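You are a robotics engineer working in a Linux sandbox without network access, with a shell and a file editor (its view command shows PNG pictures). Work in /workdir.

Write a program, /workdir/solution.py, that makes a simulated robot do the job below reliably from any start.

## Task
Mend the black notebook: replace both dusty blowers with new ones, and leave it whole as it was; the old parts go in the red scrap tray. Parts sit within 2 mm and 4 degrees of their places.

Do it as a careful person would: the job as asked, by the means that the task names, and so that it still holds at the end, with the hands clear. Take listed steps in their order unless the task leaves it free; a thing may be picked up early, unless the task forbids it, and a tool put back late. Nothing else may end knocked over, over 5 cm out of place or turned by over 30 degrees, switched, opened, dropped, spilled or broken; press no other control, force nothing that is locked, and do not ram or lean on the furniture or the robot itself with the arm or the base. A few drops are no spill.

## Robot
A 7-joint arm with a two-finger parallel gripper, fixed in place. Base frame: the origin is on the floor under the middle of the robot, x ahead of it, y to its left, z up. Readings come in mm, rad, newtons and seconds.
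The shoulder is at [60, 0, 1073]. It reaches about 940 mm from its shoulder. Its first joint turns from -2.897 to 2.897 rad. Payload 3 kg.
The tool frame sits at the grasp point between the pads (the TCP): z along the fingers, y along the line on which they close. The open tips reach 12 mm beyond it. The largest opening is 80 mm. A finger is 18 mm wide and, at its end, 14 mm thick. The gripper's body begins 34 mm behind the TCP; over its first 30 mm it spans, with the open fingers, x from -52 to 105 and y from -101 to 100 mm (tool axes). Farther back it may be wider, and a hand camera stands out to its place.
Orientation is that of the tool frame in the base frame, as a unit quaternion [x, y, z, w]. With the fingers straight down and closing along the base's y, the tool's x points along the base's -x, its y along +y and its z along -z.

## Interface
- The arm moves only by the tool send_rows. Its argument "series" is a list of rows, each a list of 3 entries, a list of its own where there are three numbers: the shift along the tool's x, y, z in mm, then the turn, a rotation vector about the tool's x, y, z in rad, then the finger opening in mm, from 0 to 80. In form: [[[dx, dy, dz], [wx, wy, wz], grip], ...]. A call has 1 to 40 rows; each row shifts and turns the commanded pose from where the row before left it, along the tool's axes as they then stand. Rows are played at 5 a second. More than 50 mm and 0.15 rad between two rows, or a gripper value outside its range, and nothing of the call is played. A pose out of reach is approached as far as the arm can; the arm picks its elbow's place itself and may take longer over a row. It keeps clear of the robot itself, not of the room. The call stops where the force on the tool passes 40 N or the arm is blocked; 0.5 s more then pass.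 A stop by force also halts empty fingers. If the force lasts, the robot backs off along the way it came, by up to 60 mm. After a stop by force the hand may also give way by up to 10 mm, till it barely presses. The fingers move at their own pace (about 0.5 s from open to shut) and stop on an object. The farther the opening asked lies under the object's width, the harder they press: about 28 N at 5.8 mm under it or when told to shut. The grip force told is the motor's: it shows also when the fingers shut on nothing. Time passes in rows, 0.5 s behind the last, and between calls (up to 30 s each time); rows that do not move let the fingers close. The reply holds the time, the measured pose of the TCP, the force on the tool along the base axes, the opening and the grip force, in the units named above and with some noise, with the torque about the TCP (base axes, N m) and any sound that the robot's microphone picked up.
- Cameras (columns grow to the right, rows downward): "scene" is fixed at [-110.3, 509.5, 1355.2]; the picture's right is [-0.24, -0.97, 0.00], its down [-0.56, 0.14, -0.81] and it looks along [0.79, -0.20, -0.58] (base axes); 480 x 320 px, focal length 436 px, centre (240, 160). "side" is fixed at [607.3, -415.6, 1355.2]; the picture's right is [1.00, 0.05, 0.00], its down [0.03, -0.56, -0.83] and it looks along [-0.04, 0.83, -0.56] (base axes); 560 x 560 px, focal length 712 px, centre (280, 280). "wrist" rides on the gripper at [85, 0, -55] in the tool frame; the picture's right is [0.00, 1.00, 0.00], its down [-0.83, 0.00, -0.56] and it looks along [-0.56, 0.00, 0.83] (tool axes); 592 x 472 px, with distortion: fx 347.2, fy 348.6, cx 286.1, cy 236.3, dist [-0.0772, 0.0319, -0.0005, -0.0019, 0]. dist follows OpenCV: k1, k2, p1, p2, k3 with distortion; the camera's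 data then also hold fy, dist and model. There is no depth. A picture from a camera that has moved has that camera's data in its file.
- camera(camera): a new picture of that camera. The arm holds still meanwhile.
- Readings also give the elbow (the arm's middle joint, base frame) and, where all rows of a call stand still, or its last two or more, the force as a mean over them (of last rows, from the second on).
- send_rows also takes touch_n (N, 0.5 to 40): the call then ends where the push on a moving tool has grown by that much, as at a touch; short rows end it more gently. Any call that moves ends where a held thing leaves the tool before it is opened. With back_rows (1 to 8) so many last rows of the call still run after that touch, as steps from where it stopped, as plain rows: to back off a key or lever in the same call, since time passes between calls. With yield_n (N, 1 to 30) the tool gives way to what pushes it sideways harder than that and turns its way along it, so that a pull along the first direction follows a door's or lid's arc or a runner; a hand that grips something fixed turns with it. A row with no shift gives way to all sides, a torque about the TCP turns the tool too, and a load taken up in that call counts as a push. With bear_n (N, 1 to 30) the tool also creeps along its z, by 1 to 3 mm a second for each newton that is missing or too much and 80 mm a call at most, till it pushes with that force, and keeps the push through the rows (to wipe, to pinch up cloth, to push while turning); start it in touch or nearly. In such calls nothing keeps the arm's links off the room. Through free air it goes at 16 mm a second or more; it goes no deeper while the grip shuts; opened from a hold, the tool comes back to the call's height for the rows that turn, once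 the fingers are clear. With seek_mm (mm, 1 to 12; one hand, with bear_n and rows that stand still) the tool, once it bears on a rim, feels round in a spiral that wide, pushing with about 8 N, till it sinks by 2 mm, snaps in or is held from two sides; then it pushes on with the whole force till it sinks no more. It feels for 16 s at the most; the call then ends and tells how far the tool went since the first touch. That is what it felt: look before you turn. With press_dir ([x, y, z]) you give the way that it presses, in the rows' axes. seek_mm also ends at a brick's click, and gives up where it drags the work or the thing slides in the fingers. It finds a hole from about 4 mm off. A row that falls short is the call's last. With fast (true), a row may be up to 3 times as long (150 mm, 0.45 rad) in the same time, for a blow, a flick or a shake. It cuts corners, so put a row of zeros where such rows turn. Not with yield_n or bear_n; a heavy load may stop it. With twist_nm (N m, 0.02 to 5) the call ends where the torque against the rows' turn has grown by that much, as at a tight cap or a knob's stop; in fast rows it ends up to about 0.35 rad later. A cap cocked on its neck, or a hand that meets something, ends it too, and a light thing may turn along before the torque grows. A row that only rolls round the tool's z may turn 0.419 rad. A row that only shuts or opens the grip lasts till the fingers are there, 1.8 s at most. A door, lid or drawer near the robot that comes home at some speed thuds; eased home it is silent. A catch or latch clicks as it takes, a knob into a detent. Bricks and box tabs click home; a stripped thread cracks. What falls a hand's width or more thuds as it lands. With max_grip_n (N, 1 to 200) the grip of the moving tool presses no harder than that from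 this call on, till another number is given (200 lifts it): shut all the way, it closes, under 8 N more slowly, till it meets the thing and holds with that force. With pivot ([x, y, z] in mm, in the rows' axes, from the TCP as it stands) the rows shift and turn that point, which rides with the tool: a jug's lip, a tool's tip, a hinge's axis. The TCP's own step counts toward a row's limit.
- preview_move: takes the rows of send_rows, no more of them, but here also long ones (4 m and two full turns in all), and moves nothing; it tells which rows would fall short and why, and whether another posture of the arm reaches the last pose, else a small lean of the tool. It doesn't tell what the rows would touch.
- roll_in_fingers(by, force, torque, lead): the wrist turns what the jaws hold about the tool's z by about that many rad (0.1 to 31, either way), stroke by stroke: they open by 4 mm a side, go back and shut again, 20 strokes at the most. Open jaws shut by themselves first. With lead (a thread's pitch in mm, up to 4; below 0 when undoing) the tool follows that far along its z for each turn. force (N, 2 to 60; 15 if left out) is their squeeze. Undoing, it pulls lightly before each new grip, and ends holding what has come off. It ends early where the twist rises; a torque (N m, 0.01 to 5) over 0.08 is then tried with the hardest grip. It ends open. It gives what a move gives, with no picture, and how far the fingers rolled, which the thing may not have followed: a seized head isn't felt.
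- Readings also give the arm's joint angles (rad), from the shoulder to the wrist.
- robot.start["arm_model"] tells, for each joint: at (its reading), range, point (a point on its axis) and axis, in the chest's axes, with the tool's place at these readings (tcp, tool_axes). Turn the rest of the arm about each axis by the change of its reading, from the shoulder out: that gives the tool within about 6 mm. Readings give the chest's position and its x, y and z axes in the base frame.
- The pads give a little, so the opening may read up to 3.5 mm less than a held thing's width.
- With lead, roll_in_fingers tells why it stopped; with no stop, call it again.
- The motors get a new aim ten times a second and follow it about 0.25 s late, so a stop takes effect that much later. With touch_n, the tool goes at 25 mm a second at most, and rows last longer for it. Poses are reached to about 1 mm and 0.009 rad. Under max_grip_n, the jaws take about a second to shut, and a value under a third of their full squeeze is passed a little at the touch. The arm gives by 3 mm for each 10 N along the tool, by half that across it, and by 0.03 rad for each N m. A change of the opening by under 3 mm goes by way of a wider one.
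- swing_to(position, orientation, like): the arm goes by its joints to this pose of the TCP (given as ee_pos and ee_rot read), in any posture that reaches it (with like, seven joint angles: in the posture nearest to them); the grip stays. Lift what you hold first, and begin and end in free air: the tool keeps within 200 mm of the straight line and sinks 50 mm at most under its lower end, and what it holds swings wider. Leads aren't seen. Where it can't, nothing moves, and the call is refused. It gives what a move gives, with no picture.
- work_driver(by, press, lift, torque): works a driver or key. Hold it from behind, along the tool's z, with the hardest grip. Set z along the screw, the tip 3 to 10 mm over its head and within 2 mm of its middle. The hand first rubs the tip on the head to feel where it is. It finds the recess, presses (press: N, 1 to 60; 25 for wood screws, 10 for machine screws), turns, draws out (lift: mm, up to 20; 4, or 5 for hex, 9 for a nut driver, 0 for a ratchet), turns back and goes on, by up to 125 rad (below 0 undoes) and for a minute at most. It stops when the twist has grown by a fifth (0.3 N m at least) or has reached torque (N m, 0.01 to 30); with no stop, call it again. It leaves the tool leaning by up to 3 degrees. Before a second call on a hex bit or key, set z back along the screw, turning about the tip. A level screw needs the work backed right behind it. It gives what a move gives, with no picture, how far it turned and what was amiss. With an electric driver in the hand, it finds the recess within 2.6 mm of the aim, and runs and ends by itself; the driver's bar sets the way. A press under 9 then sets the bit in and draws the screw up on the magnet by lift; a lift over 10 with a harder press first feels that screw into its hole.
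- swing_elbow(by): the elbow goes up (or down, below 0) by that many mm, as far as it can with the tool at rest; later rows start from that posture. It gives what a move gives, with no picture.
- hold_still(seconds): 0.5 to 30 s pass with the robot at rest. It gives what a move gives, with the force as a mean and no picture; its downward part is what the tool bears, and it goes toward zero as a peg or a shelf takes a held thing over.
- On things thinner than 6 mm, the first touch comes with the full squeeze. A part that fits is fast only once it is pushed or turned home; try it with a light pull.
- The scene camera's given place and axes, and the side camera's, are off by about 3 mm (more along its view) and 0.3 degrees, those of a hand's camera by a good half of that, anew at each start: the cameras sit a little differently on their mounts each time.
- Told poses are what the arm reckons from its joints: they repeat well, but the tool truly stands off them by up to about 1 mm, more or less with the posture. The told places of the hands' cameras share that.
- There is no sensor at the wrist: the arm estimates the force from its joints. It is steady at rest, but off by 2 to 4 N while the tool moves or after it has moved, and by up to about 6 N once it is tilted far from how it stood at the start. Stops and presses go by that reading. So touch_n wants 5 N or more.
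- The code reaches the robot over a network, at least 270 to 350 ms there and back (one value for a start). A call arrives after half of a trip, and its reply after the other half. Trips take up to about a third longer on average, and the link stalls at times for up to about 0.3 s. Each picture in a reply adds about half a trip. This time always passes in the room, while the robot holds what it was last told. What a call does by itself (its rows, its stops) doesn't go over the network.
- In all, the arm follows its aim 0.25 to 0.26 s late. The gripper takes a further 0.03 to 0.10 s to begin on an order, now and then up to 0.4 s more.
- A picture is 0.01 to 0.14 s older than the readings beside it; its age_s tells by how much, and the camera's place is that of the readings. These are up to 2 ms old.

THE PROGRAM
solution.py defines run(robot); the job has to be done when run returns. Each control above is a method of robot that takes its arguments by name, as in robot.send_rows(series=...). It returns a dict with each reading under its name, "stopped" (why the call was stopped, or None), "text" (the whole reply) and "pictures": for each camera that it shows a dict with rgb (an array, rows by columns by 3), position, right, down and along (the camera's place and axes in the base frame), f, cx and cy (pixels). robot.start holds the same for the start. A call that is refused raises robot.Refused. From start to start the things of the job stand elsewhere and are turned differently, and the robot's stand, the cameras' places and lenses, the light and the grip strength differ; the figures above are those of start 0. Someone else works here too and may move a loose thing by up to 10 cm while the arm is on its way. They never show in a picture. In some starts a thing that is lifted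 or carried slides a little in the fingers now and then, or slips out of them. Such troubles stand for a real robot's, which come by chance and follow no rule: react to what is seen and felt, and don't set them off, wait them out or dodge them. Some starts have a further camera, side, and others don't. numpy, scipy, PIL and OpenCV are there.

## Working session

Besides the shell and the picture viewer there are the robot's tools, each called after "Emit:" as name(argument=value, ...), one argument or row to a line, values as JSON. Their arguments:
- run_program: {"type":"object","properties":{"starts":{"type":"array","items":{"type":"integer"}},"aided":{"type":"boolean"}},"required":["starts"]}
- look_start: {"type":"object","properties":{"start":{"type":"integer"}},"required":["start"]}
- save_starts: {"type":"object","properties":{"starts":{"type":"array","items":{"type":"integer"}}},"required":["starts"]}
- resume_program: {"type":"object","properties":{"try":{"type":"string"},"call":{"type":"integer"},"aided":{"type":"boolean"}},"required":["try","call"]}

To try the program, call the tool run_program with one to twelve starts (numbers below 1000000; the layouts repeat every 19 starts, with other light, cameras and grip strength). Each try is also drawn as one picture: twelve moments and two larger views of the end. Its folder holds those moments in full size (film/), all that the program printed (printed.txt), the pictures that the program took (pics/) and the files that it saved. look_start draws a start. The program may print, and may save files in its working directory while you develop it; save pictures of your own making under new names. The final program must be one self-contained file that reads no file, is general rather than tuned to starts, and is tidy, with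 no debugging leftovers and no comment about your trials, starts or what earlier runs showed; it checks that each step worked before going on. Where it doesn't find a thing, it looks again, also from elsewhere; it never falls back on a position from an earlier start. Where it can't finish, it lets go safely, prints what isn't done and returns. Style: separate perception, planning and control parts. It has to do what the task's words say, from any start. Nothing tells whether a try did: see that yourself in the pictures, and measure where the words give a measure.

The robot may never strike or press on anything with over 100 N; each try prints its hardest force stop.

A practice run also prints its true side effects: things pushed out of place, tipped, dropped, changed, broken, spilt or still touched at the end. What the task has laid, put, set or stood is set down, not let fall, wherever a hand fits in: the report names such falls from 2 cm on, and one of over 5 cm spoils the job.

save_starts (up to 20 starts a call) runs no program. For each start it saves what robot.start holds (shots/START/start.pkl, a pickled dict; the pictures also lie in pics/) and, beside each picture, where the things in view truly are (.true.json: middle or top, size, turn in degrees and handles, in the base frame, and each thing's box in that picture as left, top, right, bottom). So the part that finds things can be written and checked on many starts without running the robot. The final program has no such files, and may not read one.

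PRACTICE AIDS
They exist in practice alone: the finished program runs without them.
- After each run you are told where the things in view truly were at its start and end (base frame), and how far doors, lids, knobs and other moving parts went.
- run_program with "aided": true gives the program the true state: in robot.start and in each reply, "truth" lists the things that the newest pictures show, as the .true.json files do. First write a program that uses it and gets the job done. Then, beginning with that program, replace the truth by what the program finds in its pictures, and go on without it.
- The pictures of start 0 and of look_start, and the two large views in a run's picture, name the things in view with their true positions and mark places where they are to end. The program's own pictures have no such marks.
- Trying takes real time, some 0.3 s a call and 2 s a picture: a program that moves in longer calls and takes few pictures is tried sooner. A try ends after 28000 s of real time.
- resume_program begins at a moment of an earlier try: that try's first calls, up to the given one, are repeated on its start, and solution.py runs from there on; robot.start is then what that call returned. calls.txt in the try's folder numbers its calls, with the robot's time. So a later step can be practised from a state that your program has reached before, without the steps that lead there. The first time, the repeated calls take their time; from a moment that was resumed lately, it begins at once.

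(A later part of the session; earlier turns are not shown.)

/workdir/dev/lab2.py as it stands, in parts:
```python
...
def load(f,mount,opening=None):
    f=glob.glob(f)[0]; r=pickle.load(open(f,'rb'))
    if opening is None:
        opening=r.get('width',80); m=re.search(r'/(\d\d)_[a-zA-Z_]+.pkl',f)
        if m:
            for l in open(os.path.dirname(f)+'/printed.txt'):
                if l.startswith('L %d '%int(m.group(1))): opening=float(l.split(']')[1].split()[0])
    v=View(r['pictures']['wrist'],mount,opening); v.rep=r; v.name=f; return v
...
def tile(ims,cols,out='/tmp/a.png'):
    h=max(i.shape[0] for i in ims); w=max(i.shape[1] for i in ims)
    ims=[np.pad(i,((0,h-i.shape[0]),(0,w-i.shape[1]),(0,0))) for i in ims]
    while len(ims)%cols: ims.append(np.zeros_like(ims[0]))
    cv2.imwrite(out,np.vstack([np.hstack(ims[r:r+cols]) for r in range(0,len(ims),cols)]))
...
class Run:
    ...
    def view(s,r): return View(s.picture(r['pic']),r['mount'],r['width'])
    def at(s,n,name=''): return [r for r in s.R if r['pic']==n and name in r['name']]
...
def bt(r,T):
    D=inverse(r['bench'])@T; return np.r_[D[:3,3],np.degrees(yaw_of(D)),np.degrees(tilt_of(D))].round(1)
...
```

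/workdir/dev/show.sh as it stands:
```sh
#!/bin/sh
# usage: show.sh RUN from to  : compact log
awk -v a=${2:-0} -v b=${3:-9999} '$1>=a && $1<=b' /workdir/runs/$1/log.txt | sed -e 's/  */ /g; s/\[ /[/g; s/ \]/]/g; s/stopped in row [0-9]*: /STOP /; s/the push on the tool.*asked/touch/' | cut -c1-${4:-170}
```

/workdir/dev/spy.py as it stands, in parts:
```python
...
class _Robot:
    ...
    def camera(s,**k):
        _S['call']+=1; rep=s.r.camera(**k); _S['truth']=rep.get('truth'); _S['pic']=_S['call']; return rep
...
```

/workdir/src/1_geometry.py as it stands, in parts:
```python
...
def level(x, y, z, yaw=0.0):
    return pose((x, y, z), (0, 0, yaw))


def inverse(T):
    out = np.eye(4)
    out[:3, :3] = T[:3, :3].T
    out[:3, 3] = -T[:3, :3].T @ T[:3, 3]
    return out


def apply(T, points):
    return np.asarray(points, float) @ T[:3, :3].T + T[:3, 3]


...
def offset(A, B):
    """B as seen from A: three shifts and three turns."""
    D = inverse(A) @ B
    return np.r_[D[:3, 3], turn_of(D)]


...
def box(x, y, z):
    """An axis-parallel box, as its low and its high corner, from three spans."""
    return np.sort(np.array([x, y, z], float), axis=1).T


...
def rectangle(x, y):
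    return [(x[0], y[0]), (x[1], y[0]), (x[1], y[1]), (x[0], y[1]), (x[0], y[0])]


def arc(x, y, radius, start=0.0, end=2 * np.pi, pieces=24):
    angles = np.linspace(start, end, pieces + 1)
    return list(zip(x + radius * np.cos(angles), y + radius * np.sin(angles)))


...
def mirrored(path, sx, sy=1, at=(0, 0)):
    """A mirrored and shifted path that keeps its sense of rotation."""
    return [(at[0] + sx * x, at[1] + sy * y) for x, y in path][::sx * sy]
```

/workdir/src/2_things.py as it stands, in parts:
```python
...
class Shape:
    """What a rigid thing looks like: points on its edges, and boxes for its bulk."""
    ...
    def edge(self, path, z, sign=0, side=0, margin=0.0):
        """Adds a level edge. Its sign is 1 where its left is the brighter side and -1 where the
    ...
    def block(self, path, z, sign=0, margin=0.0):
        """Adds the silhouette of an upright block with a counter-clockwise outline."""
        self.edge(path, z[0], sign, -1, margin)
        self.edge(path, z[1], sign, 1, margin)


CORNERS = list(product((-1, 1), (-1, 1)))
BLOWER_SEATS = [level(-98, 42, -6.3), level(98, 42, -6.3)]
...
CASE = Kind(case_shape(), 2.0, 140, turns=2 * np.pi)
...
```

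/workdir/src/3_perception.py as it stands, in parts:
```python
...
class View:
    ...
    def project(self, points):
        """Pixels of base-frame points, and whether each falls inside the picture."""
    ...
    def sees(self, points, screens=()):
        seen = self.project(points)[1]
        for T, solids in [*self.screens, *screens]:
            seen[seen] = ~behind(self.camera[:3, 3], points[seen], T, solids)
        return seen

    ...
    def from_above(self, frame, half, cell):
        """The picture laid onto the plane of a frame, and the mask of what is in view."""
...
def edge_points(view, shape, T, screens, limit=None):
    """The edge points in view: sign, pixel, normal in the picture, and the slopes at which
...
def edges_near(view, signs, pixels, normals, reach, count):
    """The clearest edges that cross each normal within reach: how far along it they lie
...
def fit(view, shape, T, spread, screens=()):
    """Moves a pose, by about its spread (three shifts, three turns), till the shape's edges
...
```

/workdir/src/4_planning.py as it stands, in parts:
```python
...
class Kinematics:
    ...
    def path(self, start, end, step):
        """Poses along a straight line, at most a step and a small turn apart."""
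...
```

View /tmp/a.png

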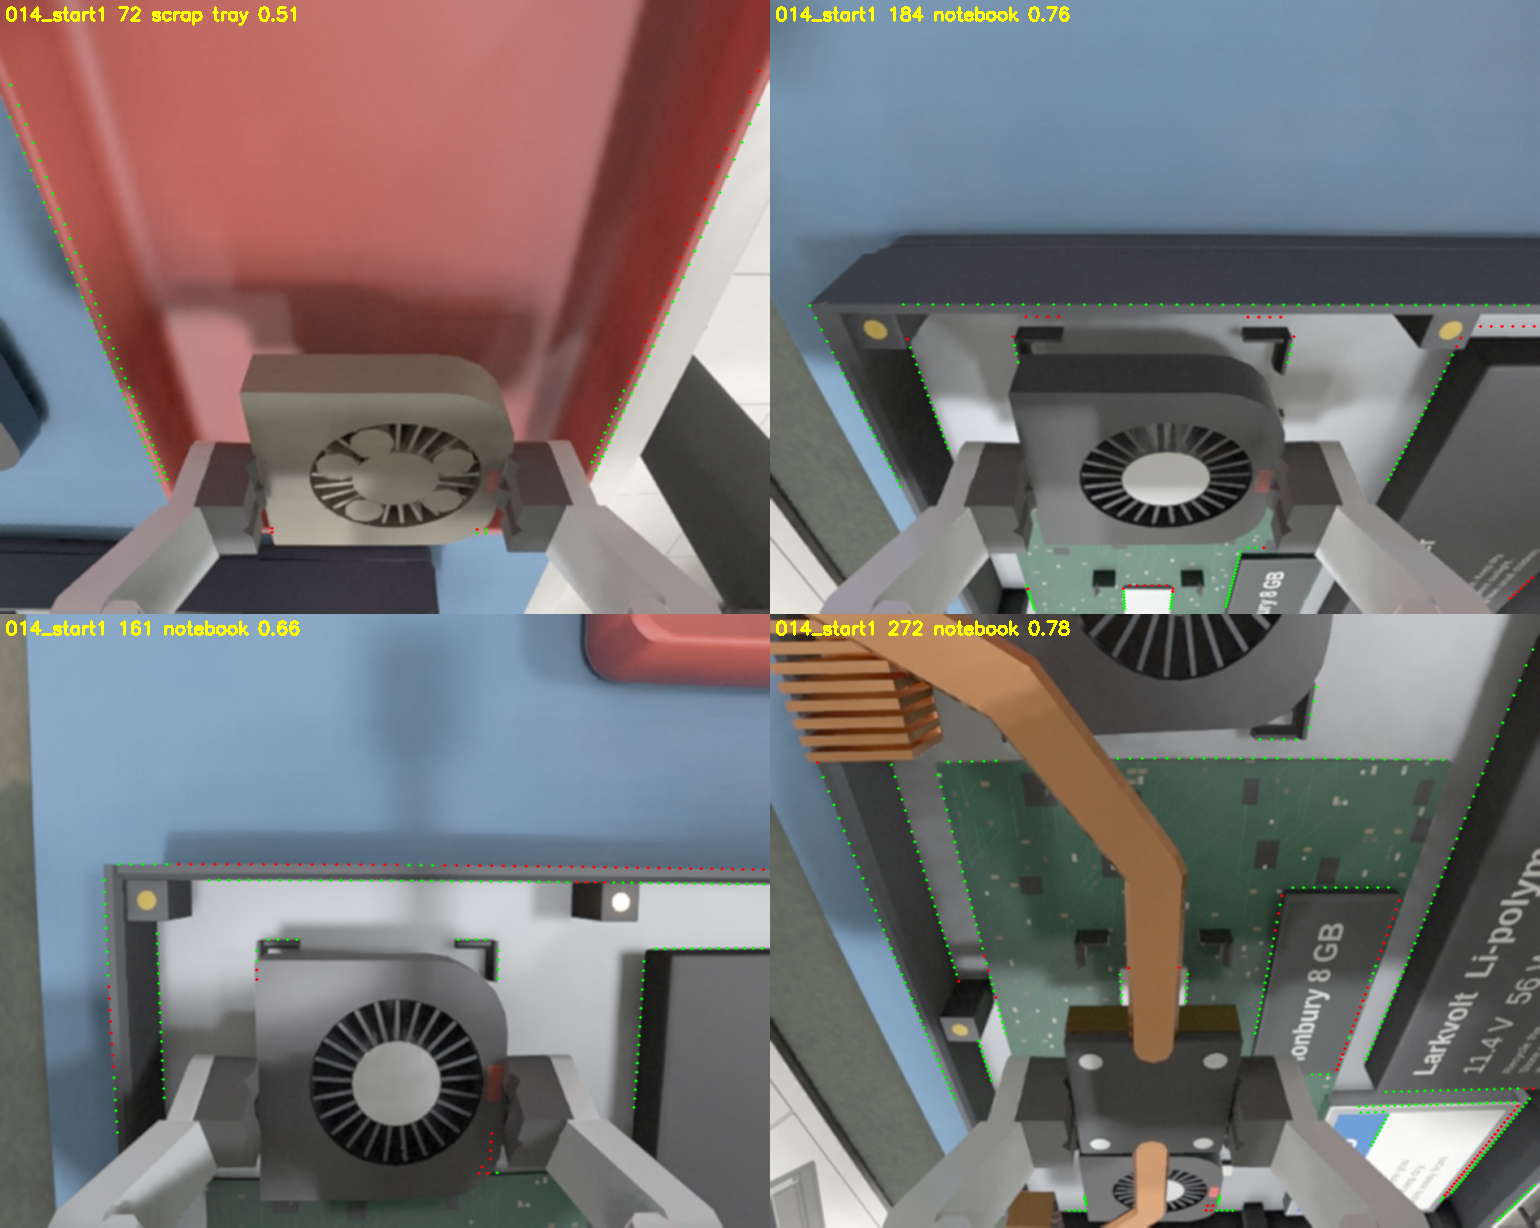

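```bash
cd /workdir; dev/show.sh 014_start1 204 210 135 | cut -c1-135; dev/show.sh 014_start1 224 230 135; dev/show.sh 014_start1 244 262 135; dev/show.sh 014_start1 139 158 120 | grep -v SEE
```

```text
204 SEE new blower 0.89 [98.8 43.3 1.9 0.6 0.1] d [-0. 0. -0. -0.6 0.4 0.3] dust 0.45
204 SEE notebook 0.77 [1. 0.9 0.6 0.7 0.] d [0.2 -0. -0.1 0. 0. 0.5] 
205 mv 8 {'touch_n': 7} [99.9 44.6 3.6 0.5 1.] w 52.6 F [-0.9 -2.2 3.5] STOP the force on the tool changed by as much as was asked; the
206 mv 3 {'bear_n': 12, 'seek_mm': 3} [96.3 44. -0.3 2.6 0.3] w 52.6 F [0.1 -2.3 4.] clock: 400.0 | ee_pos: [324.6, 638.7, 761.3] | ee_
207 mv 3 {'max_grip_n': 10} [96.3 44.1 -0.3 2.6 0.3] w 53.0 F [0. -2.4 2.8] 
208 mv 3 {'max_grip_n': 3} [96.3 44.1 -0.3 2.4 0.2] w 53.4 F [0. -2.3 3.] 
209 mv 3 {'max_grip_n': 200} [96.3 44.1 -0.3 2.4 0.2] w 64.7 F [-0.9 -2.3 2.5] heard: pop 
210 mv 3 [96.8 44.1 19.9 2.4 0.3] w 64.7 F [-0.2 -2.9 1.2] 
224 SEE new blower 0.89 [98.6 44.3 2.2 0.5 0.] d [0. 0. 0. -0.3 -0.8 -0.4] dust 0.46
224 SEE notebook 0.78 [0.7 0.9 0.6 0.6 0.] d [0.2 0.1 -0. 0. 0. 0.1] 
225 mv 8 {'touch_n': 7} [97.7 44.9 3. 0.6 0.3] w 53.0 F [1. -1.7 3.2] STOP the force on the tool changed by as much as was asked; the c
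226 mv 3 {'bear_n': 12, 'seek_mm': 3} [96. 42.2 -0.9 2.7 0.7] w 53.0 F [-1.2 0.2 2.8] clock: 439.8 | ee_pos: [324.3, 636.9, 760.7] | ee
227 mv 3 {'max_grip_n': 10} [96. 42.2 -0.9 2.7 0.7] w 53.4 F [-1.2 -0.8 2.3] 
228 mv 3 {'max_grip_n': 3} [96. 42.2 -0.9 2.7 0.7] w 53.8 F [-1.2 -0.9 2.2] 
229 mv 3 {'max_grip_n': 200} [96. 42.2 -0.9 2.7 0.7] w 64.7 F [-1.2 -0.9 2.] heard: pop 
230 mv 3 [95.8 41.9 19.3 2.7 0.7] w 64.7 F [-1.1 -1.5 1.7] 
244 SEE new blower 0.89 [98.7 41.9 2.1 0.2 0.1] d [-0. -0. -0. -1.1 -0. 0.5] dust 0.45
244 SEE notebook 0.75 [1.1 -0.5 0.5 0.3 0.] d [-0.2 -0.2 -0.3 0. 0. 0.4] 
245 mv 8 {'touch_n': 7} [99.4 43.4 3. -0.3 0.9] w 53.0 F [-1.9 -0.8 3.2] STOP the force on the tool changed by as much as was asked; th
246 mv 3 {'bear_n': 12, 'seek_mm': 3} [98.1 40.7 0.7 1.6 4.] w 53.0 F [-0.9 -1.9 2.8] clock: 479.8 | ee_pos: [326.4, 635.4, 762.3] | ee
247 mv 4 [98.2 40.9 0.3 1.4 3.7] w 53.0 F [-2.4 -5.9 9.9] 
248 mv 2 [98.4 40.9 0.6 1.4 3.9] w 53.0 F [-0.7 -2.6 4.8] 
249 mv 7 [98.4 41.3 -0.2 1.2 3.5] w 53.0 F [-4.7 -10.9 18.7] 
250 mv 4 [98.5 41.2 0.3 1.4 3.9] w 53.0 F [-1.5 -3.6 5.1] 
251 mv 4 [98.2 41.6 6.7 1.6 4.] w 53.0 F [-0.4 -1.7 0.9] 
252 SEE new blower 0.90 [98.1 40.8 1.8 1.9 4.1] d [0.1 -0. 0.1 2.7 -2.3 -1.3] dust 0.44
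252 SEE notebook 0.75 [2.1 -1.7 0.8 -0.1 0.] d [1. -1.2 0.3 0. 0. -6.2] 
253 mv 1 [100.3 40.9 6.7 -0.7 0.5] w 53.0 F [0.3 -1.3 1.4] 
254 SEE new blower 0.88 [100.2 40.6 2.7 -0.3 0.1] d [-0. 0. -0. 0.3 -0.3 -1.1] dust 0.44
254 SEE notebook 0.76 [2.1 -1.6 0.6 -0.1 0.] d [-0.1 0.1 -0.1 0. 0. -0.5] 
255 mv 8 {'touch_n': 7} [100.7 41.5 2.8 -0.7 0.8] w 53.0 F [-0.6 -0.8 3.6] STOP the force on the tool changed by as much as was asked; 
256 mv 3 {'bear_n': 12, 'seek_mm': 3} [98. 40.5 -0.6 2. 1.] w 53.0 F [-0.2 -1. 3.7] clock: 501.1 | ee_pos: [326.3, 635.2, 761.0] | ee_r
257 mv 3 {'max_grip_n': 10} [98. 40.5 -0.7 1.9 1.2] w 53.4 F [-0.5 -2.7 2.8] 
258 mv 3 {'max_grip_n': 3} [98. 40.5 -0.7 1.9 1.2] w 53.8 F [-0.3 -2. 3.1] 
259 mv 3 {'max_grip_n': 200} [98. 40.5 -0.7 1.9 1.2] w 64.7 F [-0.7 -0.9 3.1] 
260 mv 3 [97.8 40.5 19.2 1.9 1.2] w 64.7 F [-1.5 -3.6 3.8] 
261 mv 1 [97.7 40.4 64.3 1.9 1.2] w 64.7 F [-0.2 -2.6 3.2] 
262 SEE new blower 0.91 [97.4 39.8 -5.6 2.1 0.6] d [-0.4 -0.3 -0.4 8.3 7.9 -2.3] dust 0.43
262 STEP fit_pipe t=509
262 PLAN heat pipe lack 0.0 cost 0.53 from [-244.7 -39.7 -26. -90. 3.9] to [2.2 40.4 0.6 -0.1 0.]
139 STEP fit_blower t=277
139 PLAN new blower lack 20.0 cost 1.30 from [333.6 58.7 -5. -0.3 31.1] to [92.4 41.9 -1. 0.1 30.]
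140 mv 11 [334.6 59.8 60.7 -0.5 29.5] w 64.7 F [-2.8 -0.4 0.4] 
142 mv 5 {'touch_n': 12} [333.9 60.8 17.8 0.2 30.] w 64.7 F [-1.1 -1.4 2.9] 
144 mv 6 {'touch_n': 7} [335. 61.7 -6.3 0.2 30.] w 64.7 F [-0.6 -0.2 1.2] 
145 mv 3 {'max_grip_n': 200} [335.2 60.4 -6.6 0.2 30.] w 53.0 F [-0.2 -1.4 1.9] 
146 mv 4 [335.4 61.1 1.9 0.2 30.] w 53.0 F [-1.4 -2. 2.2] 
148 mv 19 [93.4 42.4 21. 1.6 30.5] w 53.0 F [-2. -2.5 2.8] 
150 mv 1 [93. 42.7 20.8 1.6 29.8] w 53.0 F [-2.1 -1.1 2.1] 
151 mv 4 {'touch_n': 8} [92.4 42.5 5.4 1.6 29.8] w 53.0 F [-0.6 -2.3 2.2] 
153 mv 8 {'touch_n': 7} [92.3 42.9 -1.5 1.6 29.8] w 53.0 F [-1.4 -3.1 3.1] STOP the force on the tool changed by as much
154 mv 4 [92.4 42.8 -1.9 1.4 29.7] w 53.0 F [-1.8 -4.8 10.4] heard: snap 
155 mv 2 [92.5 42.5 -1.7 1.5 29.7] w 53.0 F [-1.7 -2.8 5.] heard: pop 
156 mv 7 [92.6 42.5 -2.3 1.3 29.7] w 53.0 F [-2.8 -6.9 16.5] 
157 mv 4 [92.6 42.6 -1.7 1.7 29.7] w 53.0 F [-2. -0.4 5.7] 
158 mv 4 [93.2 41.3 4.7 1.6 29.7] w 53.0 F [0.3 -2.3 2.7] 
```

```bash
cd /workdir; cat > dev/t4.py <<'EOF'
from lab2 import *
# profiles across the right wall of the case, in case coordinates
ims=[]
for name,n in (('011_start0',120),('011_start0',123),('014_start2',None),('014_start15',None)):
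    a=Run(name)
    rs=[r for r in a.R if r['name']=='notebook']
    if n is None:
        n=[r['pic'] for r in rs if abs(apply(inverse(r['bench']),a.view(r).tool[:3,3])[0]-98)<6][0]
    r=a.at(n,'notebook')[-1]; v=a.view(r); T=rs[0]['now']
    print(name,n,bt(r,r['now']),bt(r,T))
    for z in (0,-28):
        im,seen=v.from_above(T@level(135,42,z),(22,65),.2)
        im=(255*(im/255)**.5).astype(np.uint8)[::-1,:,::-1].copy()
        for x in (142,145): cv2.line(im,(int((x-113)*5),0),(int((x-113)*5),60),(0,0,255),1)
        ims.append(im)
tile(ims,8)
EOF
python3 dev/t4.py
```

```text
011_start0 120 [ 0.3 -0.2  0.5  0.   0. ] [ 0.3 -0.1  0.1 -0.1  0. ]
011_start0 123 [ 0.7 -0.1  0.6  0.1  0. ] [ 0.3 -0.1  0.1 -0.1  0. ]
014_start2 142 [ 0.9 -0.6  1.1  0.   0. ] [-0.3 -0.1 -0.1 -0.1  0. ]
014_start15 176 [ 0.1 -0.4  0.3  0.   0. ] [-0.  -0.2  0.1 -0.1  0. ]
```

View /tmp/a.png

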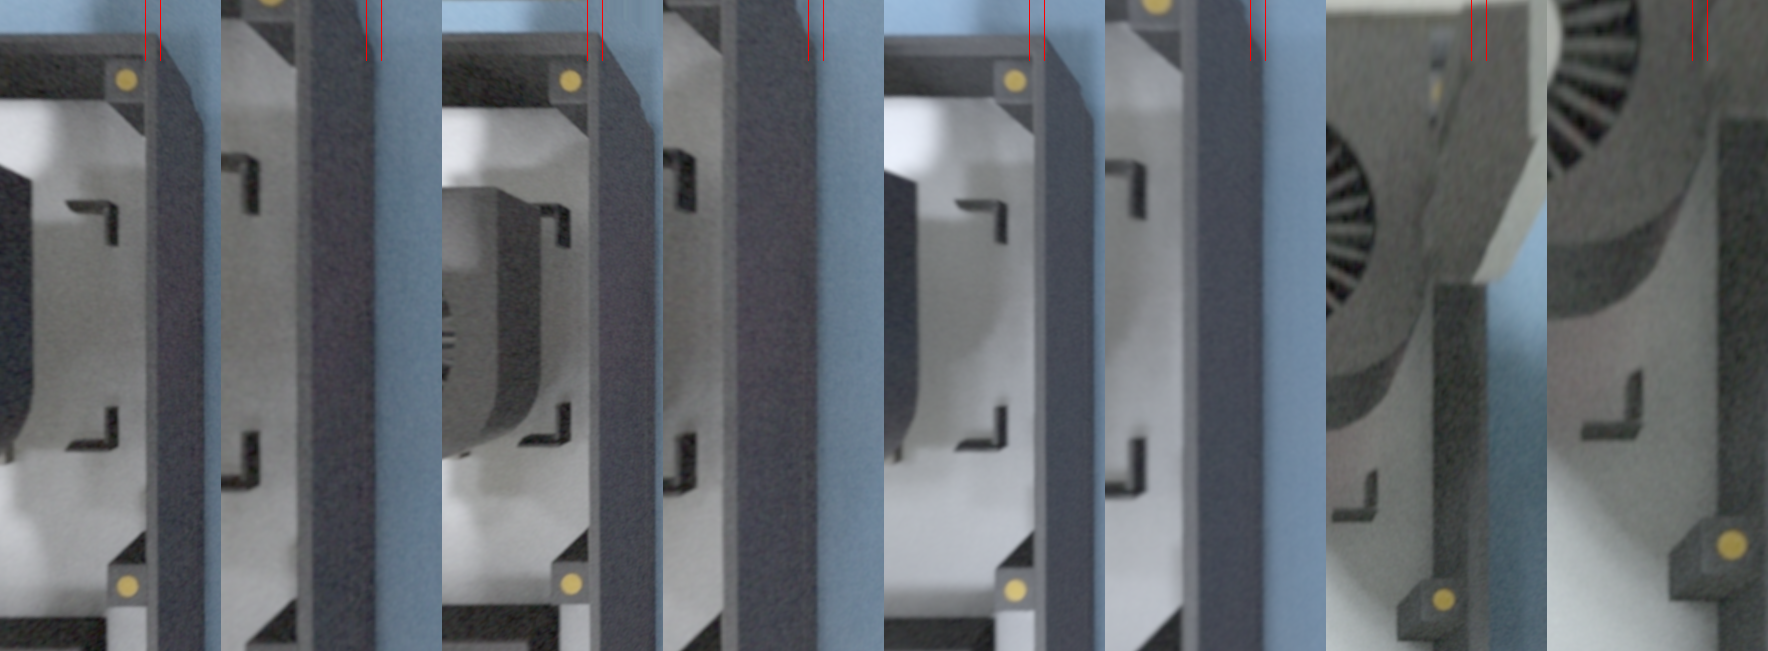

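```bash
cd /workdir; cat > dev/pf2.py <<'EOF'
from lab2 import *
def paramfit(views,poses,screens,make,p0,solids,iters=6,reach=2.5,fixposes=False,base=None):
    """fits parameters of extra edges make(p)->Shape, poses refitted jointly with base edges"""
    p=np.array(p0,float); poses=list(poses)
    for it in range(iters):
        A=np.zeros((len(p),len(p))); b=np.zeros(len(p)); n=0; ss=0
        sh=make(p)
        for v,T,scr in zip(views,poses,screens):
            pts=apply(T,sh.points); tc=inverse(v.camera)@T
            facing=np.cross(sh.tangents,inverse(tc)[:3,3]-sh.points)[:,2]
            idx=np.flatnonzero((facing*sh.sides>=0)&v.sees(pts,[(T,sh.solids),*scr]))
            if len(idx)==0: continue
            sg,px,nm,J=edge_points(v,sh,T,scr)
            w,c=edges_near(v,sg,px,nm,reach if it<3 else 1.5,1); w=w[:,0]; c=c[:,0]*np.exp(-.5*(w/(2 if it<3 else 1))**2)
            Jp=np.zeros((len(idx),len(p)))
            for k in range(len(p)):
                q=p.copy(); q[k]+=.01; s2=make(q)
                if len(s2.points)!=len(sh.points): q[k]-=.02; s2=make(q)
                Jp[:,k]=((v.project(apply(T,s2.points[idx]))[0]-px)*nm).sum(1)/(q[k]-p[k])
            A+=Jp.T@(Jp*c[:,None]); b+=Jp.T@(c*w); n+=c.sum(); ss+=(c*w*w).sum()
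        p+=np.linalg.solve(A+np.eye(len(p))*.5,b)
    print('n %.0f rms %.2f'%(n,(ss/n)**.5),p.round(2),'sd',np.sqrt(np.diag(np.linalg.inv(A+np.eye(len(p))*.01))).round(2))
    return p
EOF
cat > dev/t5.py <<'EOF'
from pf2 import *
m9=pickle.load(open('dev/m9.pkl','rb')); print(type(m9),[np.shape(x) for x in m9])
c9=pickle.load(open('dev/case9.pkl','rb')); print(np.shape(c9))
print([os.path.basename(f) for f in sorted(glob.glob('runs/009_start5/*.pkl'))])
EOF
python3 dev/t5.py; sed -n '/def S9/,/^def /p' dev/lab.py
```

```text
<class 'tuple'> [(4, 4), (4, 4)]
(4, 4)
['001_A.pkl', '002_A.pkl', '003_A.pkl', '004_A.pkl', '005_A.pkl', '006_A.pkl', '007_A.pkl', '008_A.pkl', '009_held.pkl', '010_B.pkl', '011_B.pkl', '012_B.pkl', '013_B.pkl', '014_B.pkl', '015_B.pkl', '016_B.pkl', '017_B.pkl', '018_B.pkl', '019_B.pkl', '020_B.pkl', '021_B.pkl', '022_B.pkl', '023_B.pkl', '024_B.pkl', '025_B.pkl', '026_held.pkl', '027_P.pkl', '028_P.pkl', '029_P.pkl', '030_P.pkl', '031_P.pkl', '032_P.pkl', '033_P.pkl', '034_C.pkl', '035_C.pkl', '036_C.pkl', '037_C.pkl', '038_C.pkl', '039_C.pkl', '040_C.pkl', '041_C.pkl', '042_held.pkl', '043_held.pkl', '044_T.pkl', '045_T.pkl', '046_T.pkl', '047_T.pkl', '048_T.pkl', '049_T.pkl', '050_N.pkl', '051_N.pkl', '052_N.pkl', '053_N.pkl', '054_N.pkl', '055_N.pkl', '056_D.pkl', '057_D.pkl', '058_D.pkl', '059_D.pkl', '060_D.pkl', '061_D.pkl', '062_D.pkl', '063_D.pkl', '064_D.pkl', '065_D.pkl', '066_D.pkl', '067_D.pkl', '068_D.pkl', '069_D.pkl', '070_D.pkl', '071_D.pkl', '072_D.pkl', '073_D.pkl', '074_D.pkl', '075_D.pkl', '076_D.pkl', '077_D.pkl', '078_D.pkl', '079_D.pkl']
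def S9(tag,mount,run='009_start5'): return [load2(f,mount) for f in sorted(glob.glob('runs/%s/*_%s.pkl'%(run,tag)))]
def orthostack(vs,frame,half,cell):
```

```bash
cd /workdir; cat > dev/t5.py <<'EOF'
from pf2 import *
M,_=pickle.load(open('dev/m9.pkl','rb')); C=pickle.load(open('dev/case9.pkl','rb'))
vs=[load(f,M,80) for f in sorted(glob.glob('runs/009_start5/*_D.pkl'))]
Ts=[fit(v,CASE.shape,C,(1,1,1,.002,.002,.004)) for v in vs]
for v,T in list(zip(vs,Ts))[::3]: print(apply(inverse(C),v.camera[:3,3]).round(),(offset(C,T)*MM).round(1))
Ts=[C]*len(vs); scr=[()]*len(vs); sol=CASE.shape.solids
def S(sp=1.5): return Shape(sol,sp)
for (x,y) in [(-137.5,-5),(137.5,-12),(0,92.5),(-42,-92.5),(137.5,92.5),(-137.5,92.5),(137.5,-92.5),(-137.5,-92.5)]:
    def mk(p):
        s=S(); s.edge(arc(p[0],p[1],p[2],pieces=10),p[3],sign=1); return s
    print((x,y),end=' '); paramfit(vs,Ts,scr,mk,[x,y,2,-2.9],sol)
def mk(p):
    s=S(2.5); s.edge(rectangle((-p[0],p[0]),(-p[1],p[1])),p[2],sign=-1,side=-1,margin=8); return s
sol0=sol; sol=sol.copy(); sol[0]=box((-143,143),(-98,98),(-27,-17.3))
print('bottom',end=' '); paramfit(vs,Ts,scr,mk,[144,99,-28],sol); sol=sol0
def mk(p):
    s=S(2.5); s.edge(rectangle((-p[0],p[0]),(-p[1],p[1])),p[2],sign=1,side=-1,margin=3); return s
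print('rim outside',end=' '); paramfit(vs,Ts,scr,mk,[145,100,.1],sol)
def mk(p):
    s=S(2.5); s.edge(rectangle((-p[0],p[0]),(-p[1],p[1])),p[2],sign=-1,side=1,margin=12); return s
print('rim inner from inside',end=' '); paramfit(vs,Ts,scr,mk,[142,97,.1],sol)
def mk(p):
    s=S(1.3); o,i,e,z0,z1=p
    for seat,(sx,sy) in product(BLOWER_SEATS,CORNERS):
        s.block(mirrored([(o,e),(o,o),(e,o),(e,i),(i,i),(i,e),(o,e)],sx,sy,seat[:2,3]),(z0,z1),sign=-1,margin=.5)
    return s
print('brackets',end=' '); paramfit(vs,Ts,scr,mk,[29.4,27.8,19,-17.2,-13.3],sol)
EOF
python3 dev/t5.py
```

```text
[ 85.   0. 173.] [ 0.2  0.3 -0.1  0.1  0.8  0.3]
[ -0.  86. 172.] [ 0.1  0.3 -0.2  1.2  1.2  0. ]
[-185.   41.   93.] [-0.4 -0.2  0.4 -2.1 -0.5  0.2]
[ 97. -43.  93.] [-0.1  0.   0.3 -0.4  1.3 -0.4]
[85. 30. 93.] [ 0.1 -0.2  0.  -0.8  0.4 -0.5]
[ -1. 116.  92.] [-0.   0.3 -0.2 -0.9  0.6 -0. ]
[-171.  -45.  103.] [-0.2  0.1  0.3 -0.7 -1.3  0.5]
[  60. -129.  104.] [ 0.2 -0.   0.3  1.4  0.2 -0.1]
(-137.5, -5) n 101 rms 0.43 [-137.54   -5.      2.09   -2.44] sd [0.07 0.07 0.05 0.08]
(137.5, -12) n 101 rms 0.41 [137.59 -11.96   2.1   -2.62] sd [0.06 0.06 0.04 0.08]
(0, 92.5) n 102 rms 0.50 [ 0.   92.6   2.08 -2.54] sd [0.07 0.08 0.05 0.08]
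(-42, -92.5) n 116 rms 0.36 [-41.97 -92.55   2.09  -2.58] sd [0.07 0.08 0.05 0.08]
(137.5, 92.5) n 61 rms 0.54 [137.61  92.57   2.11  -2.44] sd [0.09 0.09 0.06 0.1 ]
(-137.5, 92.5) n 74 rms 0.54 [-137.45   92.4     2.1    -2.44] sd [0.08 0.08 0.06 0.09]
(137.5, -92.5) n 50 rms 0.38 [137.61 -92.46   2.14  -2.39] sd [0.09 0.09 0.06 0.13]
(-137.5, -92.5) n 65 rms 0.41 [-137.47  -92.56    2.14   -2.53] sd [0.09 0.09 0.06 0.11]
bottom n 443 rms 0.39 [145.16 100.12 -25.99] sd [0.1  0.07 0.33]
rim outside n 404 rms 0.45 [145.24 100.23   0.76] sd [0.08 0.06 0.22]
rim inner from inside n 2199 rms 0.48 [142.01  96.93  -1.25] sd [0.03 0.03 0.03]
brackets n 2428 rms 0.54 [ 29.4   27.53  19.41 -17.36 -13.69] sd [0.02 0.02 0.04 0.03 0.04]
```

```bash
cd /workdir; dev/show.sh 014_start16 100 160 140 | grep -v "max_grip" | awk '$1<=112 || $1>=122' | cut -c1-128
```

```text
100 mv 5 [238.9 58.9 61.7 -0.6 10.1] w 64.7 F [2.2 -0.2 -0.3] 
101 SEE new blower 0.90 [240.1 60. -11.6 0.1 0.5] d [-0.5 1.7 -3.3 3.7 27.7 10.4] dust 0.78
102 mv 5 {'touch_n': 12} [237.8 60.7 17.1 -0.2 10.] w 64.7 F [1.4 0.2 0.] 
103 SEE new blower 0.92 [239.9 60.3 -11.6 0.1 0.5] d [-0.2 0.3 -0. -1.1 -2.9 -0.9] dust 0.28
104 mv 6 {'touch_n': 7} [238.1 61. -6.3 -0.2 10.] w 64.7 F [0.3 -0.1 0.2] 
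106 mv 4 [237.8 61.5 2.1 -0.2 10.] w 53.1 F [-0.1 -1.1 -1.2] 
107 SEE new blower 0.86 [239.3 61.2 -3.3 0. 0.3] d [0.2 -0. 0.3 10.8 0.7 -2.3] dust 0.37
108 mv 26 [-99.8 43.2 8. 0.1 10.3] w 53.1 F [2.1 -0.2 -0.6] 
109 SEE new blower 0.87 [-97.6 42.2 2.9 0. 0.] d [-0. 0. -0. 1.9 0.7 -1.2] dust 0.31
109 SEE notebook 0.81 [0.1 -0.1 0.6 0.1 0.] d [0.2 -0.2 0.5 0. 0. 1.7] 
110 mv 1 [-99.6 43.1 7.6 -0. 10.2] w 53.1 F [2.3 -0.9 -0.6] 
111 mv 1 {'touch_n': 8} [-99.6 43.1 7.6 -0. 10.2] w 53.1 F [2.1 -0.7 -0.6] 
112 SEE new blower 0.87 [-97.5 42.2 2.9 -0. 0.1] d [0. -0. 0. 0.8 -0.2 -0.2] dust 0.30
112 SEE notebook 0.80 [0.1 -0.1 0.6 0.1 0.] d [0. 0. -0.1 0. 0. -0.1] 
122 mv 5 {'touch_n': 12} [339.4 54.9 17.8 -90. 30.] w 65.0 F [3.1 -0.3 -1.4] 
123 SEE new blower 0.79 [339.9 59.7 -11.5 0.1 0.2] d [0.3 -0. -0.4 0.3 1.8 0.9] dust 0.45
124 mv 6 {'touch_n': 7} [339.2 54.8 -7. -90. 30.] w 65.0 F [2.6 0. -2.1] 
126 mv 4 [339.3 54.8 1.3 -90. 29.8] w 53.5 F [2.5 -0.2 -3.2] 
127 NOT new blower 0.00 [339.4 60. -2.8 0.1 0.3] d [0. 0. 0. 0. 0. 0.] 
127 NOT new blower 0.00 [339.4 60. -2.8 0.1 0.3] d [0. 0. 0. 0. 0. 0.] 
127 SETBACK the new blower was not where it had been
129 mv 14 {'touch_n': 6} [339.3 55. -7.2 -90. 29.8] w 53.5 F [2.3 -2.6 -1.1] STOP the force on the tool changed by as much as wa
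130 mv 11 {'touch_n': 10} [339.6 55.1 -7.3 -89.9 30.] w 53.5 F [3. -2.4 -1.1] STOP the force on the tool changed by as much as w
134 mv 3 [339.3 54.6 12.1 -90.2 29.9] w 65.0 F [2. -1. -3.5] 
135 mv 1 [339.3 55. 31.7 -90.1 29.8] w 65.0 F [2.3 -0.9 -2.5] 
136 mv 5 [307.9 10.1 100.4 -90. 0.5] w 79.9 F [1.4 -1.6 -3.] 
137 FOUND new blower 0.91 [339.4 60.2 -11.2 -0.3 0.9] 2.3s
137 PLAN new blower lack 68.5 cost 1.20 from [339.3 54.2 -6.6 -89.8 30.4] to [98. 36. -1.1 -89.9 30.]
138 mv 5 [338.8 54.8 58.4 -89.9 29.7] w 65.0 F [3.8 -0.5 -0.7] 
139 SEE new blower 0.84 [339.5 59.7 -11.3 -0.1 0.3] d [0.1 -0.5 -0. -6. 9.7 2.9] dust 0.32
140 mv 5 {'touch_n': 12} [338.5 54.2 16.8 -90.2 30.1] w 65.0 F [1.6 -0.5 -0.6] 
141 SEE new blower 0.78 [339.5 59.4 -11.3 -0. 0.3] d [0. -0.3 -0.1 0.7 -0.5 1.2] dust 0.46
142 mv 6 {'touch_n': 7} [339.3 54. -7. -90.2 30.1] w 65.0 F [2.7 -1.1 -0.6] 
144 mv 4 [339. 54.2 0.5 -90.2 30.1] w 53.5 F [2.6 -2. -2.6] 
145 NOT new blower 0.00 [339.3 59.5 -3.2 0. 0.4] d [0. 0. 0. 0. 0. 0.] 
145 NOT new blower 0.00 [339.3 59.5 -3.2 0. 0.4] d [0. 0. 0. 0. 0. 0.] 
145 SETBACK the new blower was not where it had been
147 mv 14 {'touch_n': 6} [338.9 54.9 -7.4 -90.2 30.2] w 53.5 F [2. -2.6 -1.3] STOP the force on the tool changed by as much as w
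148 mv 11 {'touch_n': 10} [339.4 54.8 -7.4 -90.2 30.2] w 53.5 F [1.9 -2.6 -0.2] STOP the force on the tool changed by as much as
152 mv 3 [338.7 54.6 12.5 -90.2 30.2] w 65.0 F [3. -2.5 -1.3] 
153 mv 1 [338.9 54.9 31.6 -90.2 30.] w 65.0 F [0.9 -2.5 -3.6] 
154 mv 5 [306.5 10.5 99.4 -90. 0.2] w 79.9 F [0.8 -0.1 -0.3] 
155 FOUND new blower 0.91 [339.7 61.1 -11.1 -0.1 0.9] 2.5s
155 PLAN new blower lack 68.3 cost 1.20 from [339.6 55.1 -6.5 -89.6 30.3] to [98. 36. -1.1 -89.9 30.]
156 mv 17 [310.5 20.1 90.4 -68.7 7.3] w 65.0 F [1.4 -1.2 -1.6] 
156 SETBACK the arm fell short
156 PLAN new blower lack 68.3 cost 1.20 from [339.6 55.1 -6.5 -89.6 30.3] to [98. 36. -1.1 -89.9 30.]
157 mv 13 [310.6 19.9 89.9 -67.8 7.4] w 65.0 F [1.6 -0.9 -2.1] 
157 SETBACK the arm fell short
157 PLAN new blower lack 68.3 cost 1.20 from [339.6 55.1 -6.5 -89.6 30.3] to [98. 36. -1.1 -89.9 30.]
158 mv 13 [310.3 19.6 88.7 -65.5 8.1] w 65.0 F [0.4 0. -1.7] 
158 SETBACK the arm fell short
158 PLAN new blower lack 68.3 cost 1.20 from [339.6 55.1 -6.5 -89.6 30.3] to [98. 36. -1.1 -89.9 30.]
159 mv 12 [309.7 19.3 87.6 -62.5 9.2] w 65.0 F [1.1 -0.3 -1.2] 
159 SETBACK the arm fell short
159 PLAN new blower lack 68.3 cost 1.20 from [339.6 55.1 -6.5 -89.6 30.3] to [98. 36. -1.1 -89.9 30.]
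160 mv 12 [309.5 19.1 86.4 -60. 10.1] w 65.0 F [0.7 -0.5 0.5] 
160 SETBACK the arm fell short
160 PLAN new blower lack 68.3 cost 1.20 from [339.6 55.1 -6.5 -89.6 30.3] to [98. 36. -1.1 -89.9 30.]
```

```bash
cd /workdir; dev/show.sh 014_start15 98 112 130 | grep -v "max_grip"; echo;  dev/show.sh 014_start15 140 156 130 | grep "PLAN\|SETB\|touch_n': 7"; echo; dev/show.sh 014_start10 83 166 130 | grep -v "max_grip" | grep "PLAN\|SETB\|touch_n': 7\|SEE\|NOT\|FOUND" | cut -c1-125
```

```text
 98 mv 1 [323.2 -48.6 57.5 1.2 0.] w 64.8 F [1.1 -0.8 -0.1] 
 99 SEE dusty blower 0.77 [323.1 -48.4 -11.9 1.4 0.9] d [-0.1 0.3 0.3 -12.1 4.5 2.4] dust 0.88
 99 STEP fit_blower t=198
 99 PLAN new blower lack 0.4 cost 0.28 from [239.3 61.7 -8.5 -0.1 0.8] to [-97.9 41.9 -0.8 -0.1 0.]
100 mv 4 [240.4 61.1 55.6 -0.4 0.2] w 64.8 F [-0.6 -0.4 0.2] 
101 SEE new blower 0.80 [239.9 59.6 -11.3 0.1 0.7] d [0.6 -2.1 2.6 -22.6 7.5 3.3] dust 0.47
102 mv 4 {'touch_n': 12} [239.9 59.8 18.1 0.3 0.] w 64.8 F [0.5 -0.4 -0.1] 
103 SEE new blower 0.84 [240.1 59.6 -11.2 0.1 0.5] d [0.2 -0. 0.1 1. -4.5 0.8] dust 0.33
104 mv 6 {'touch_n': 7} [241. 59.2 8.4 0.2 0.1] w 64.8 F [-0.7 0. 0.9] STOP the force on the tool changed by as much as was asked;
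104 SETBACK the fingers met something at the new blower
104 PLAN new blower lack 12.9 cost 0.22 from [240.1 59.7 -5.8 -89.9 0.5] to [-97.9 41.9 -0.8 -90.1 0.]
104 PLAN new blower lack 0.0 cost 0.03 from [240.1 59.7 -5.8 -89.9 0.5] to [239.3 61.8 -8.5 -90.1 0.]
105 mv 2 [240.6 59.2 87.5 0.2 0.1] w 64.8 F [-0.7 -0.9 0.] 
106 mv 14 [241.2 59.2 58.6 -90. 0.3] w 64.8 F [0.7 -0.2 -1.3] 
107 SEE new blower 0.77 [240.1 59.8 -11.7 0.1 0.1] d [0. 0.1 -0.5 9.1 -5.3 -1.6] dust 0.29
108 mv 5 {'touch_n': 12} [240.6 59.8 17.8 -89.9 0.3] w 64.8 F [-0.8 -0.7 -0.3] 
109 SEE new blower 0.81 [239.8 59.5 -11.2 -0.1 0.3] d [-0.4 -0.2 0.5 -2.5 -2.5 -2.1] dust 0.28
110 mv 6 {'touch_n': 7} [240.1 60. -6.5 -89.9 0.3] w 64.8 F [0.8 -0.7 -0.1] 
112 mv 4 [240.2 60.2 2.5 -89.9 0.3] w 53.2 F [-0.1 -1. 0.1] 

142 PLAN new blower lack 0.0 cost 0.25 from [339.9 61.4 -8.2 -0.4 1.3] to [98.3 41.6 -0.5 0. 0.]
147 mv 6 {'touch_n': 7} [340. 59.5 8.1 0.1 0.4] w 64.7 F [-0.9 -0.3 1.8] STOP the force on the tool changed by as much as was aske
147 SETBACK the fingers met something at the new blower
147 PLAN new blower lack 12.9 cost 0.15 from [340.3 59.3 -5.9 -89.8 0.5] to [98.3 41.6 -0.5 -90. 0.]
147 PLAN new blower lack 0.0 cost 0.02 from [340.3 59.3 -5.9 -89.8 0.5] to [340. 61.5 -8.1 -90.4 0.]
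153 mv 6 {'touch_n': 7} [340.6 59.9 -5.8 -90.1 0.2] w 64.7 F [0.9 -0.6 0.5] 

 84 SEE dusty blower 0.82 [-98.1 42.3 1.7 -0.1 0.3] d [-0. 0.2 -0.1 3.3 -3.1 -3.1] dust 0.98
 85 SETBACK a part slipped out of the fingers
 89 FOUND dusty blower 0.87 [98.1 41.7 -6. -0.1 0.6] 1.6s
 89 PLAN dusty blower lack 0.0 cost 0.22 from [98. 41.7 -0.6 -0.1 0.6] to [248.1 -74.6 -7.3 -0.1 0.]
 91 SEE dusty blower 0.87 [98.1 42.2 -6.4 0.1 0.8] d [0. 0.5 -0.4 -9.7 21.3 2.9] dust 1.41
 93 SEE dusty blower 0.86 [98. 42. -6.2 0. 0.3] d [-0.1 -0.2 0.2 6. -6.9 -1.3] dust 0.92
 94 mv 6 {'touch_n': 7} [98.7 41.6 -0.5 -0.1 0.] w 64.8 F [1.1 -2. -1.6] 
 97 SEE dusty blower 0.85 [97.7 41.4 1.6 0. 0.3] d [0.2 -0.3 -0.2 -2.1 -0.3 -1.2] dust 1.09
 99 SEE dusty blower 0.84 [248.7 -73.5 13.2 -0. 0.4] d [0.1 -0. 0.1 1.2 1.1 -0.4] dust 0.85
 99 SEE scrap tray 0.59 [290.4 -74.9 -3.9 -0. 0.] d [0.3 -0.2 -0.2 0. 0. 1.2] 
107 SEE dusty blower 0.88 [248.6 -74.3 -11.9 -0. 0.7] d [-0.8 -0.4 0.1 -11.3 10.7 -0.7] dust 0.90
107 PLAN dusty blower lack 0.0 cost 0.26 from [98.1 42.3 -1. -0. 0.] to [332.4 -74.9 -7.5 -0. 0.]
109 NOT dusty blower 0.00 [98.1 42.3 -6.4 -0. 0.] d [0. 0. 0. 0. 0. 0.] 
109 NOT dusty blower 0.00 [98.1 42.3 -6.4 -0. 0.] d [0. 0. 0. 0. 0. 0.] 
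109 SETBACK the dusty blower was not where it had been
111 FOUND dusty blower 0.86 [8.2 3.1 -0.3 -0.2 4.3] 1.8s
111 PLAN dusty blower lack 0.0 cost 0.37 from [8.2 2.7 5.1 -0.2 4.3] to [332.4 -74.9 -7.5 -0. 0.]
113 SEE dusty blower 0.86 [8. 3.2 -0.3 -0.2 3.9] d [-0.2 0.1 0.1 -7.2 6.3 -1.6] dust 0.72
115 SEE dusty blower 0.88 [8.2 2.8 -0.1 -0.2 4.2] d [0.2 -0.4 0.1 5.9 -6.2 1.7] dust 0.81
116 mv 6 {'touch_n': 7} [8.6 2.4 8.5 -0.3 3.9] w 64.8 F [1.7 -0.7 1.3] STOP the force on the tool changed by as much as was a
116 SETBACK the fingers met something at the dusty blower
116 PLAN dusty blower lack 0.0 cost 0.37 from [8.2 2.4 5.2 -0.2 4.2] to [332.4 -74.9 -7.5 -0. 0.]
119 SEE dusty blower 0.85 [8.1 3.1 -0.3 -0.2 4.] d [-0.1 0.3 -0.2 -4.4 6.1 -1.] dust 0.74
121 SEE dusty blower 0.87 [8.3 2.9 -0.1 -0.1 4.2] d [0.2 -0.2 0.2 3.6 -7.8 1.4] dust 0.80
122 mv 6 {'touch_n': 7} [8.7 2.4 8.5 -0.3 4.1] w 64.8 F [-0.5 -0.3 1.5] STOP the force on the tool changed by as much as was 
122 SETBACK the fingers met something at the dusty blower
122 PLAN dusty blower lack 0.0 cost 0.36 from [8.3 2.5 5.3 -0.1 4.2] to [332.4 -74.9 -7.5 -0. 0.]
125 SEE dusty blower 0.87 [7.7 2.7 0.1 -0. 4.9] d [-0.6 -0.1 0.2 13.4 -1.9 1.9] dust 0.69
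127 NOT dusty blower 0.00 [7.7 2.7 0.1 -0. 4.9] d [0. 0. 0. 0. 0. 0.] 
127 NOT dusty blower 0.00 [7.7 2.7 0.1 -0. 4.9] d [0. 0. 0. 0. 0. 0.] 
127 SETBACK the dusty blower was not where it had been
130 FOUND dusty blower 0.83 [7.8 3.2 0.1 -0.3 4.4] 1.8s
130 PLAN dusty blower lack 0.0 cost 0.37 from [7.7 2.8 5.4 -0.3 4.4] to [332.4 -74.9 -7.5 -0. 0.]
132 SEE dusty blower 0.87 [7.4 3. 0.3 -0. 4.9] d [-0.3 -0.2 0.3 9.2 9. 3.4] dust 0.70
134 NOT dusty blower 0.00 [7.4 3. 0.3 -0. 4.9] d [0. 0. 0. 0. 0. 0.] 
134 NOT dusty blower 0.00 [7.4 3. 0.3 -0. 4.9] d [0. 0. 0. 0. 0. 0.] 
134 SETBACK the dusty blower was not where it had been
137 FOUND dusty blower 0.78 [8. 2.7 0.6 -0.4 4.2] 1.8s
137 PLAN dusty blower lack 0.0 cost 0.37 from [8. 2.3 6. -0.4 4.2] to [332.4 -74.9 -7.5 -0. 0.]
139 SEE dusty blower 0.87 [7.8 2.9 0.1 -0.1 4.9] d [-0.3 0.1 -0.5 13.2 10.6 4.] dust 0.71
141 SEE dusty blower 0.86 [8. 2.8 0. -0.1 4.7] d [0.3 -0. -0.1 -4.8 -0.4 -0.7] dust 0.66
142 mv 6 {'touch_n': 7} [9.1 1.8 9.3 -179.9 4.7] w 64.8 F [2.1 -2.3 -0.6] STOP the force on the tool changed by as much as wa
142 SETBACK the fingers met something at the dusty blower
142 PLAN dusty blower lack 0.0 cost 0.37 from [8. 2.4 5.4 -0.1 4.7] to [332.4 -74.9 -7.5 -0. 0.]
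145 SEE dusty blower 0.86 [7.5 2.6 0.3 -0.1 4.8] d [-0.5 -0.2 0.3 1.6 1.1 -0.1] dust 0.71
147 SEE dusty blower 0.85 [7.8 2.6 -0.1 -0.1 4.7] d [0.3 -0. -0.4 -0.7 0. 0.4] dust 0.70
148 mv 6 {'touch_n': 7} [8.1 1.9 9.3 -180. 4.8] w 64.8 F [-0.7 -0.9 1.] STOP the force on the tool changed by as much as was 
148 SETBACK the fingers met something at the dusty blower
148 PLAN dusty blower lack 0.0 cost 0.37 from [7.8 2.1 5.2 -0.1 4.7] to [332.4 -74.9 -7.5 -0. 0.]
151 SEE dusty blower 0.87 [8. 3.1 -0.2 -0.2 4.1] d [0.2 0.5 -0.1 -11.4 6.7 -2.1] dust 0.67
153 SEE dusty blower 0.88 [8.1 2.9 -0.1 -0.1 4.2] d [0.1 -0.2 0.1 1.7 -4.7 1.4] dust 0.83
154 mv 6 {'touch_n': 7} [7.6 2.7 8.8 -0.3 4.4] w 64.8 F [0.5 -0.4 -1.] STOP the force on the tool changed by as much as was a
154 SETBACK the fingers met something at the dusty blower
154 PLAN dusty blower lack 0.0 cost 0.36 from [8.1 2.5 5.3 -0.1 4.2] to [332.4 -74.9 -7.5 -0. 0.]
157 SEE dusty blower 0.86 [8.1 3. -0.2 -0.1 4.1] d [0. 0.1 -0.1 -2.3 5.7 0.4] dust 0.77
159 SEE dusty blower 0.88 [8.4 2.7 0. -0.2 4.2] d [0.3 -0.2 0.2 2.8 -6.7 -1.] dust 0.82
160 mv 6 {'touch_n': 7} [9. 2.3 8.5 -0.2 3.9] w 64.8 F [-0.6 -1. 1.8] STOP the force on the tool changed by as much as was as
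164 SEE dusty blower 0.87 [8.5 3. 7.5 -0.2 4.4] d [0.1 0.5 -0.1 2.1 -1.2 -0.8] dust 1.00
166 SEE dusty blower 0.86 [332.7 -74.1 4.9 -89.7 0.3] d [0.1 0. 0.1 0.3 0.3 0.4] dust 1.02
166 SEE scrap tray 0.82 [290. -75.7 -3.8 0.2 0.] d [-0.4 -0.9 0.1 0. 0. 3.2] 
```

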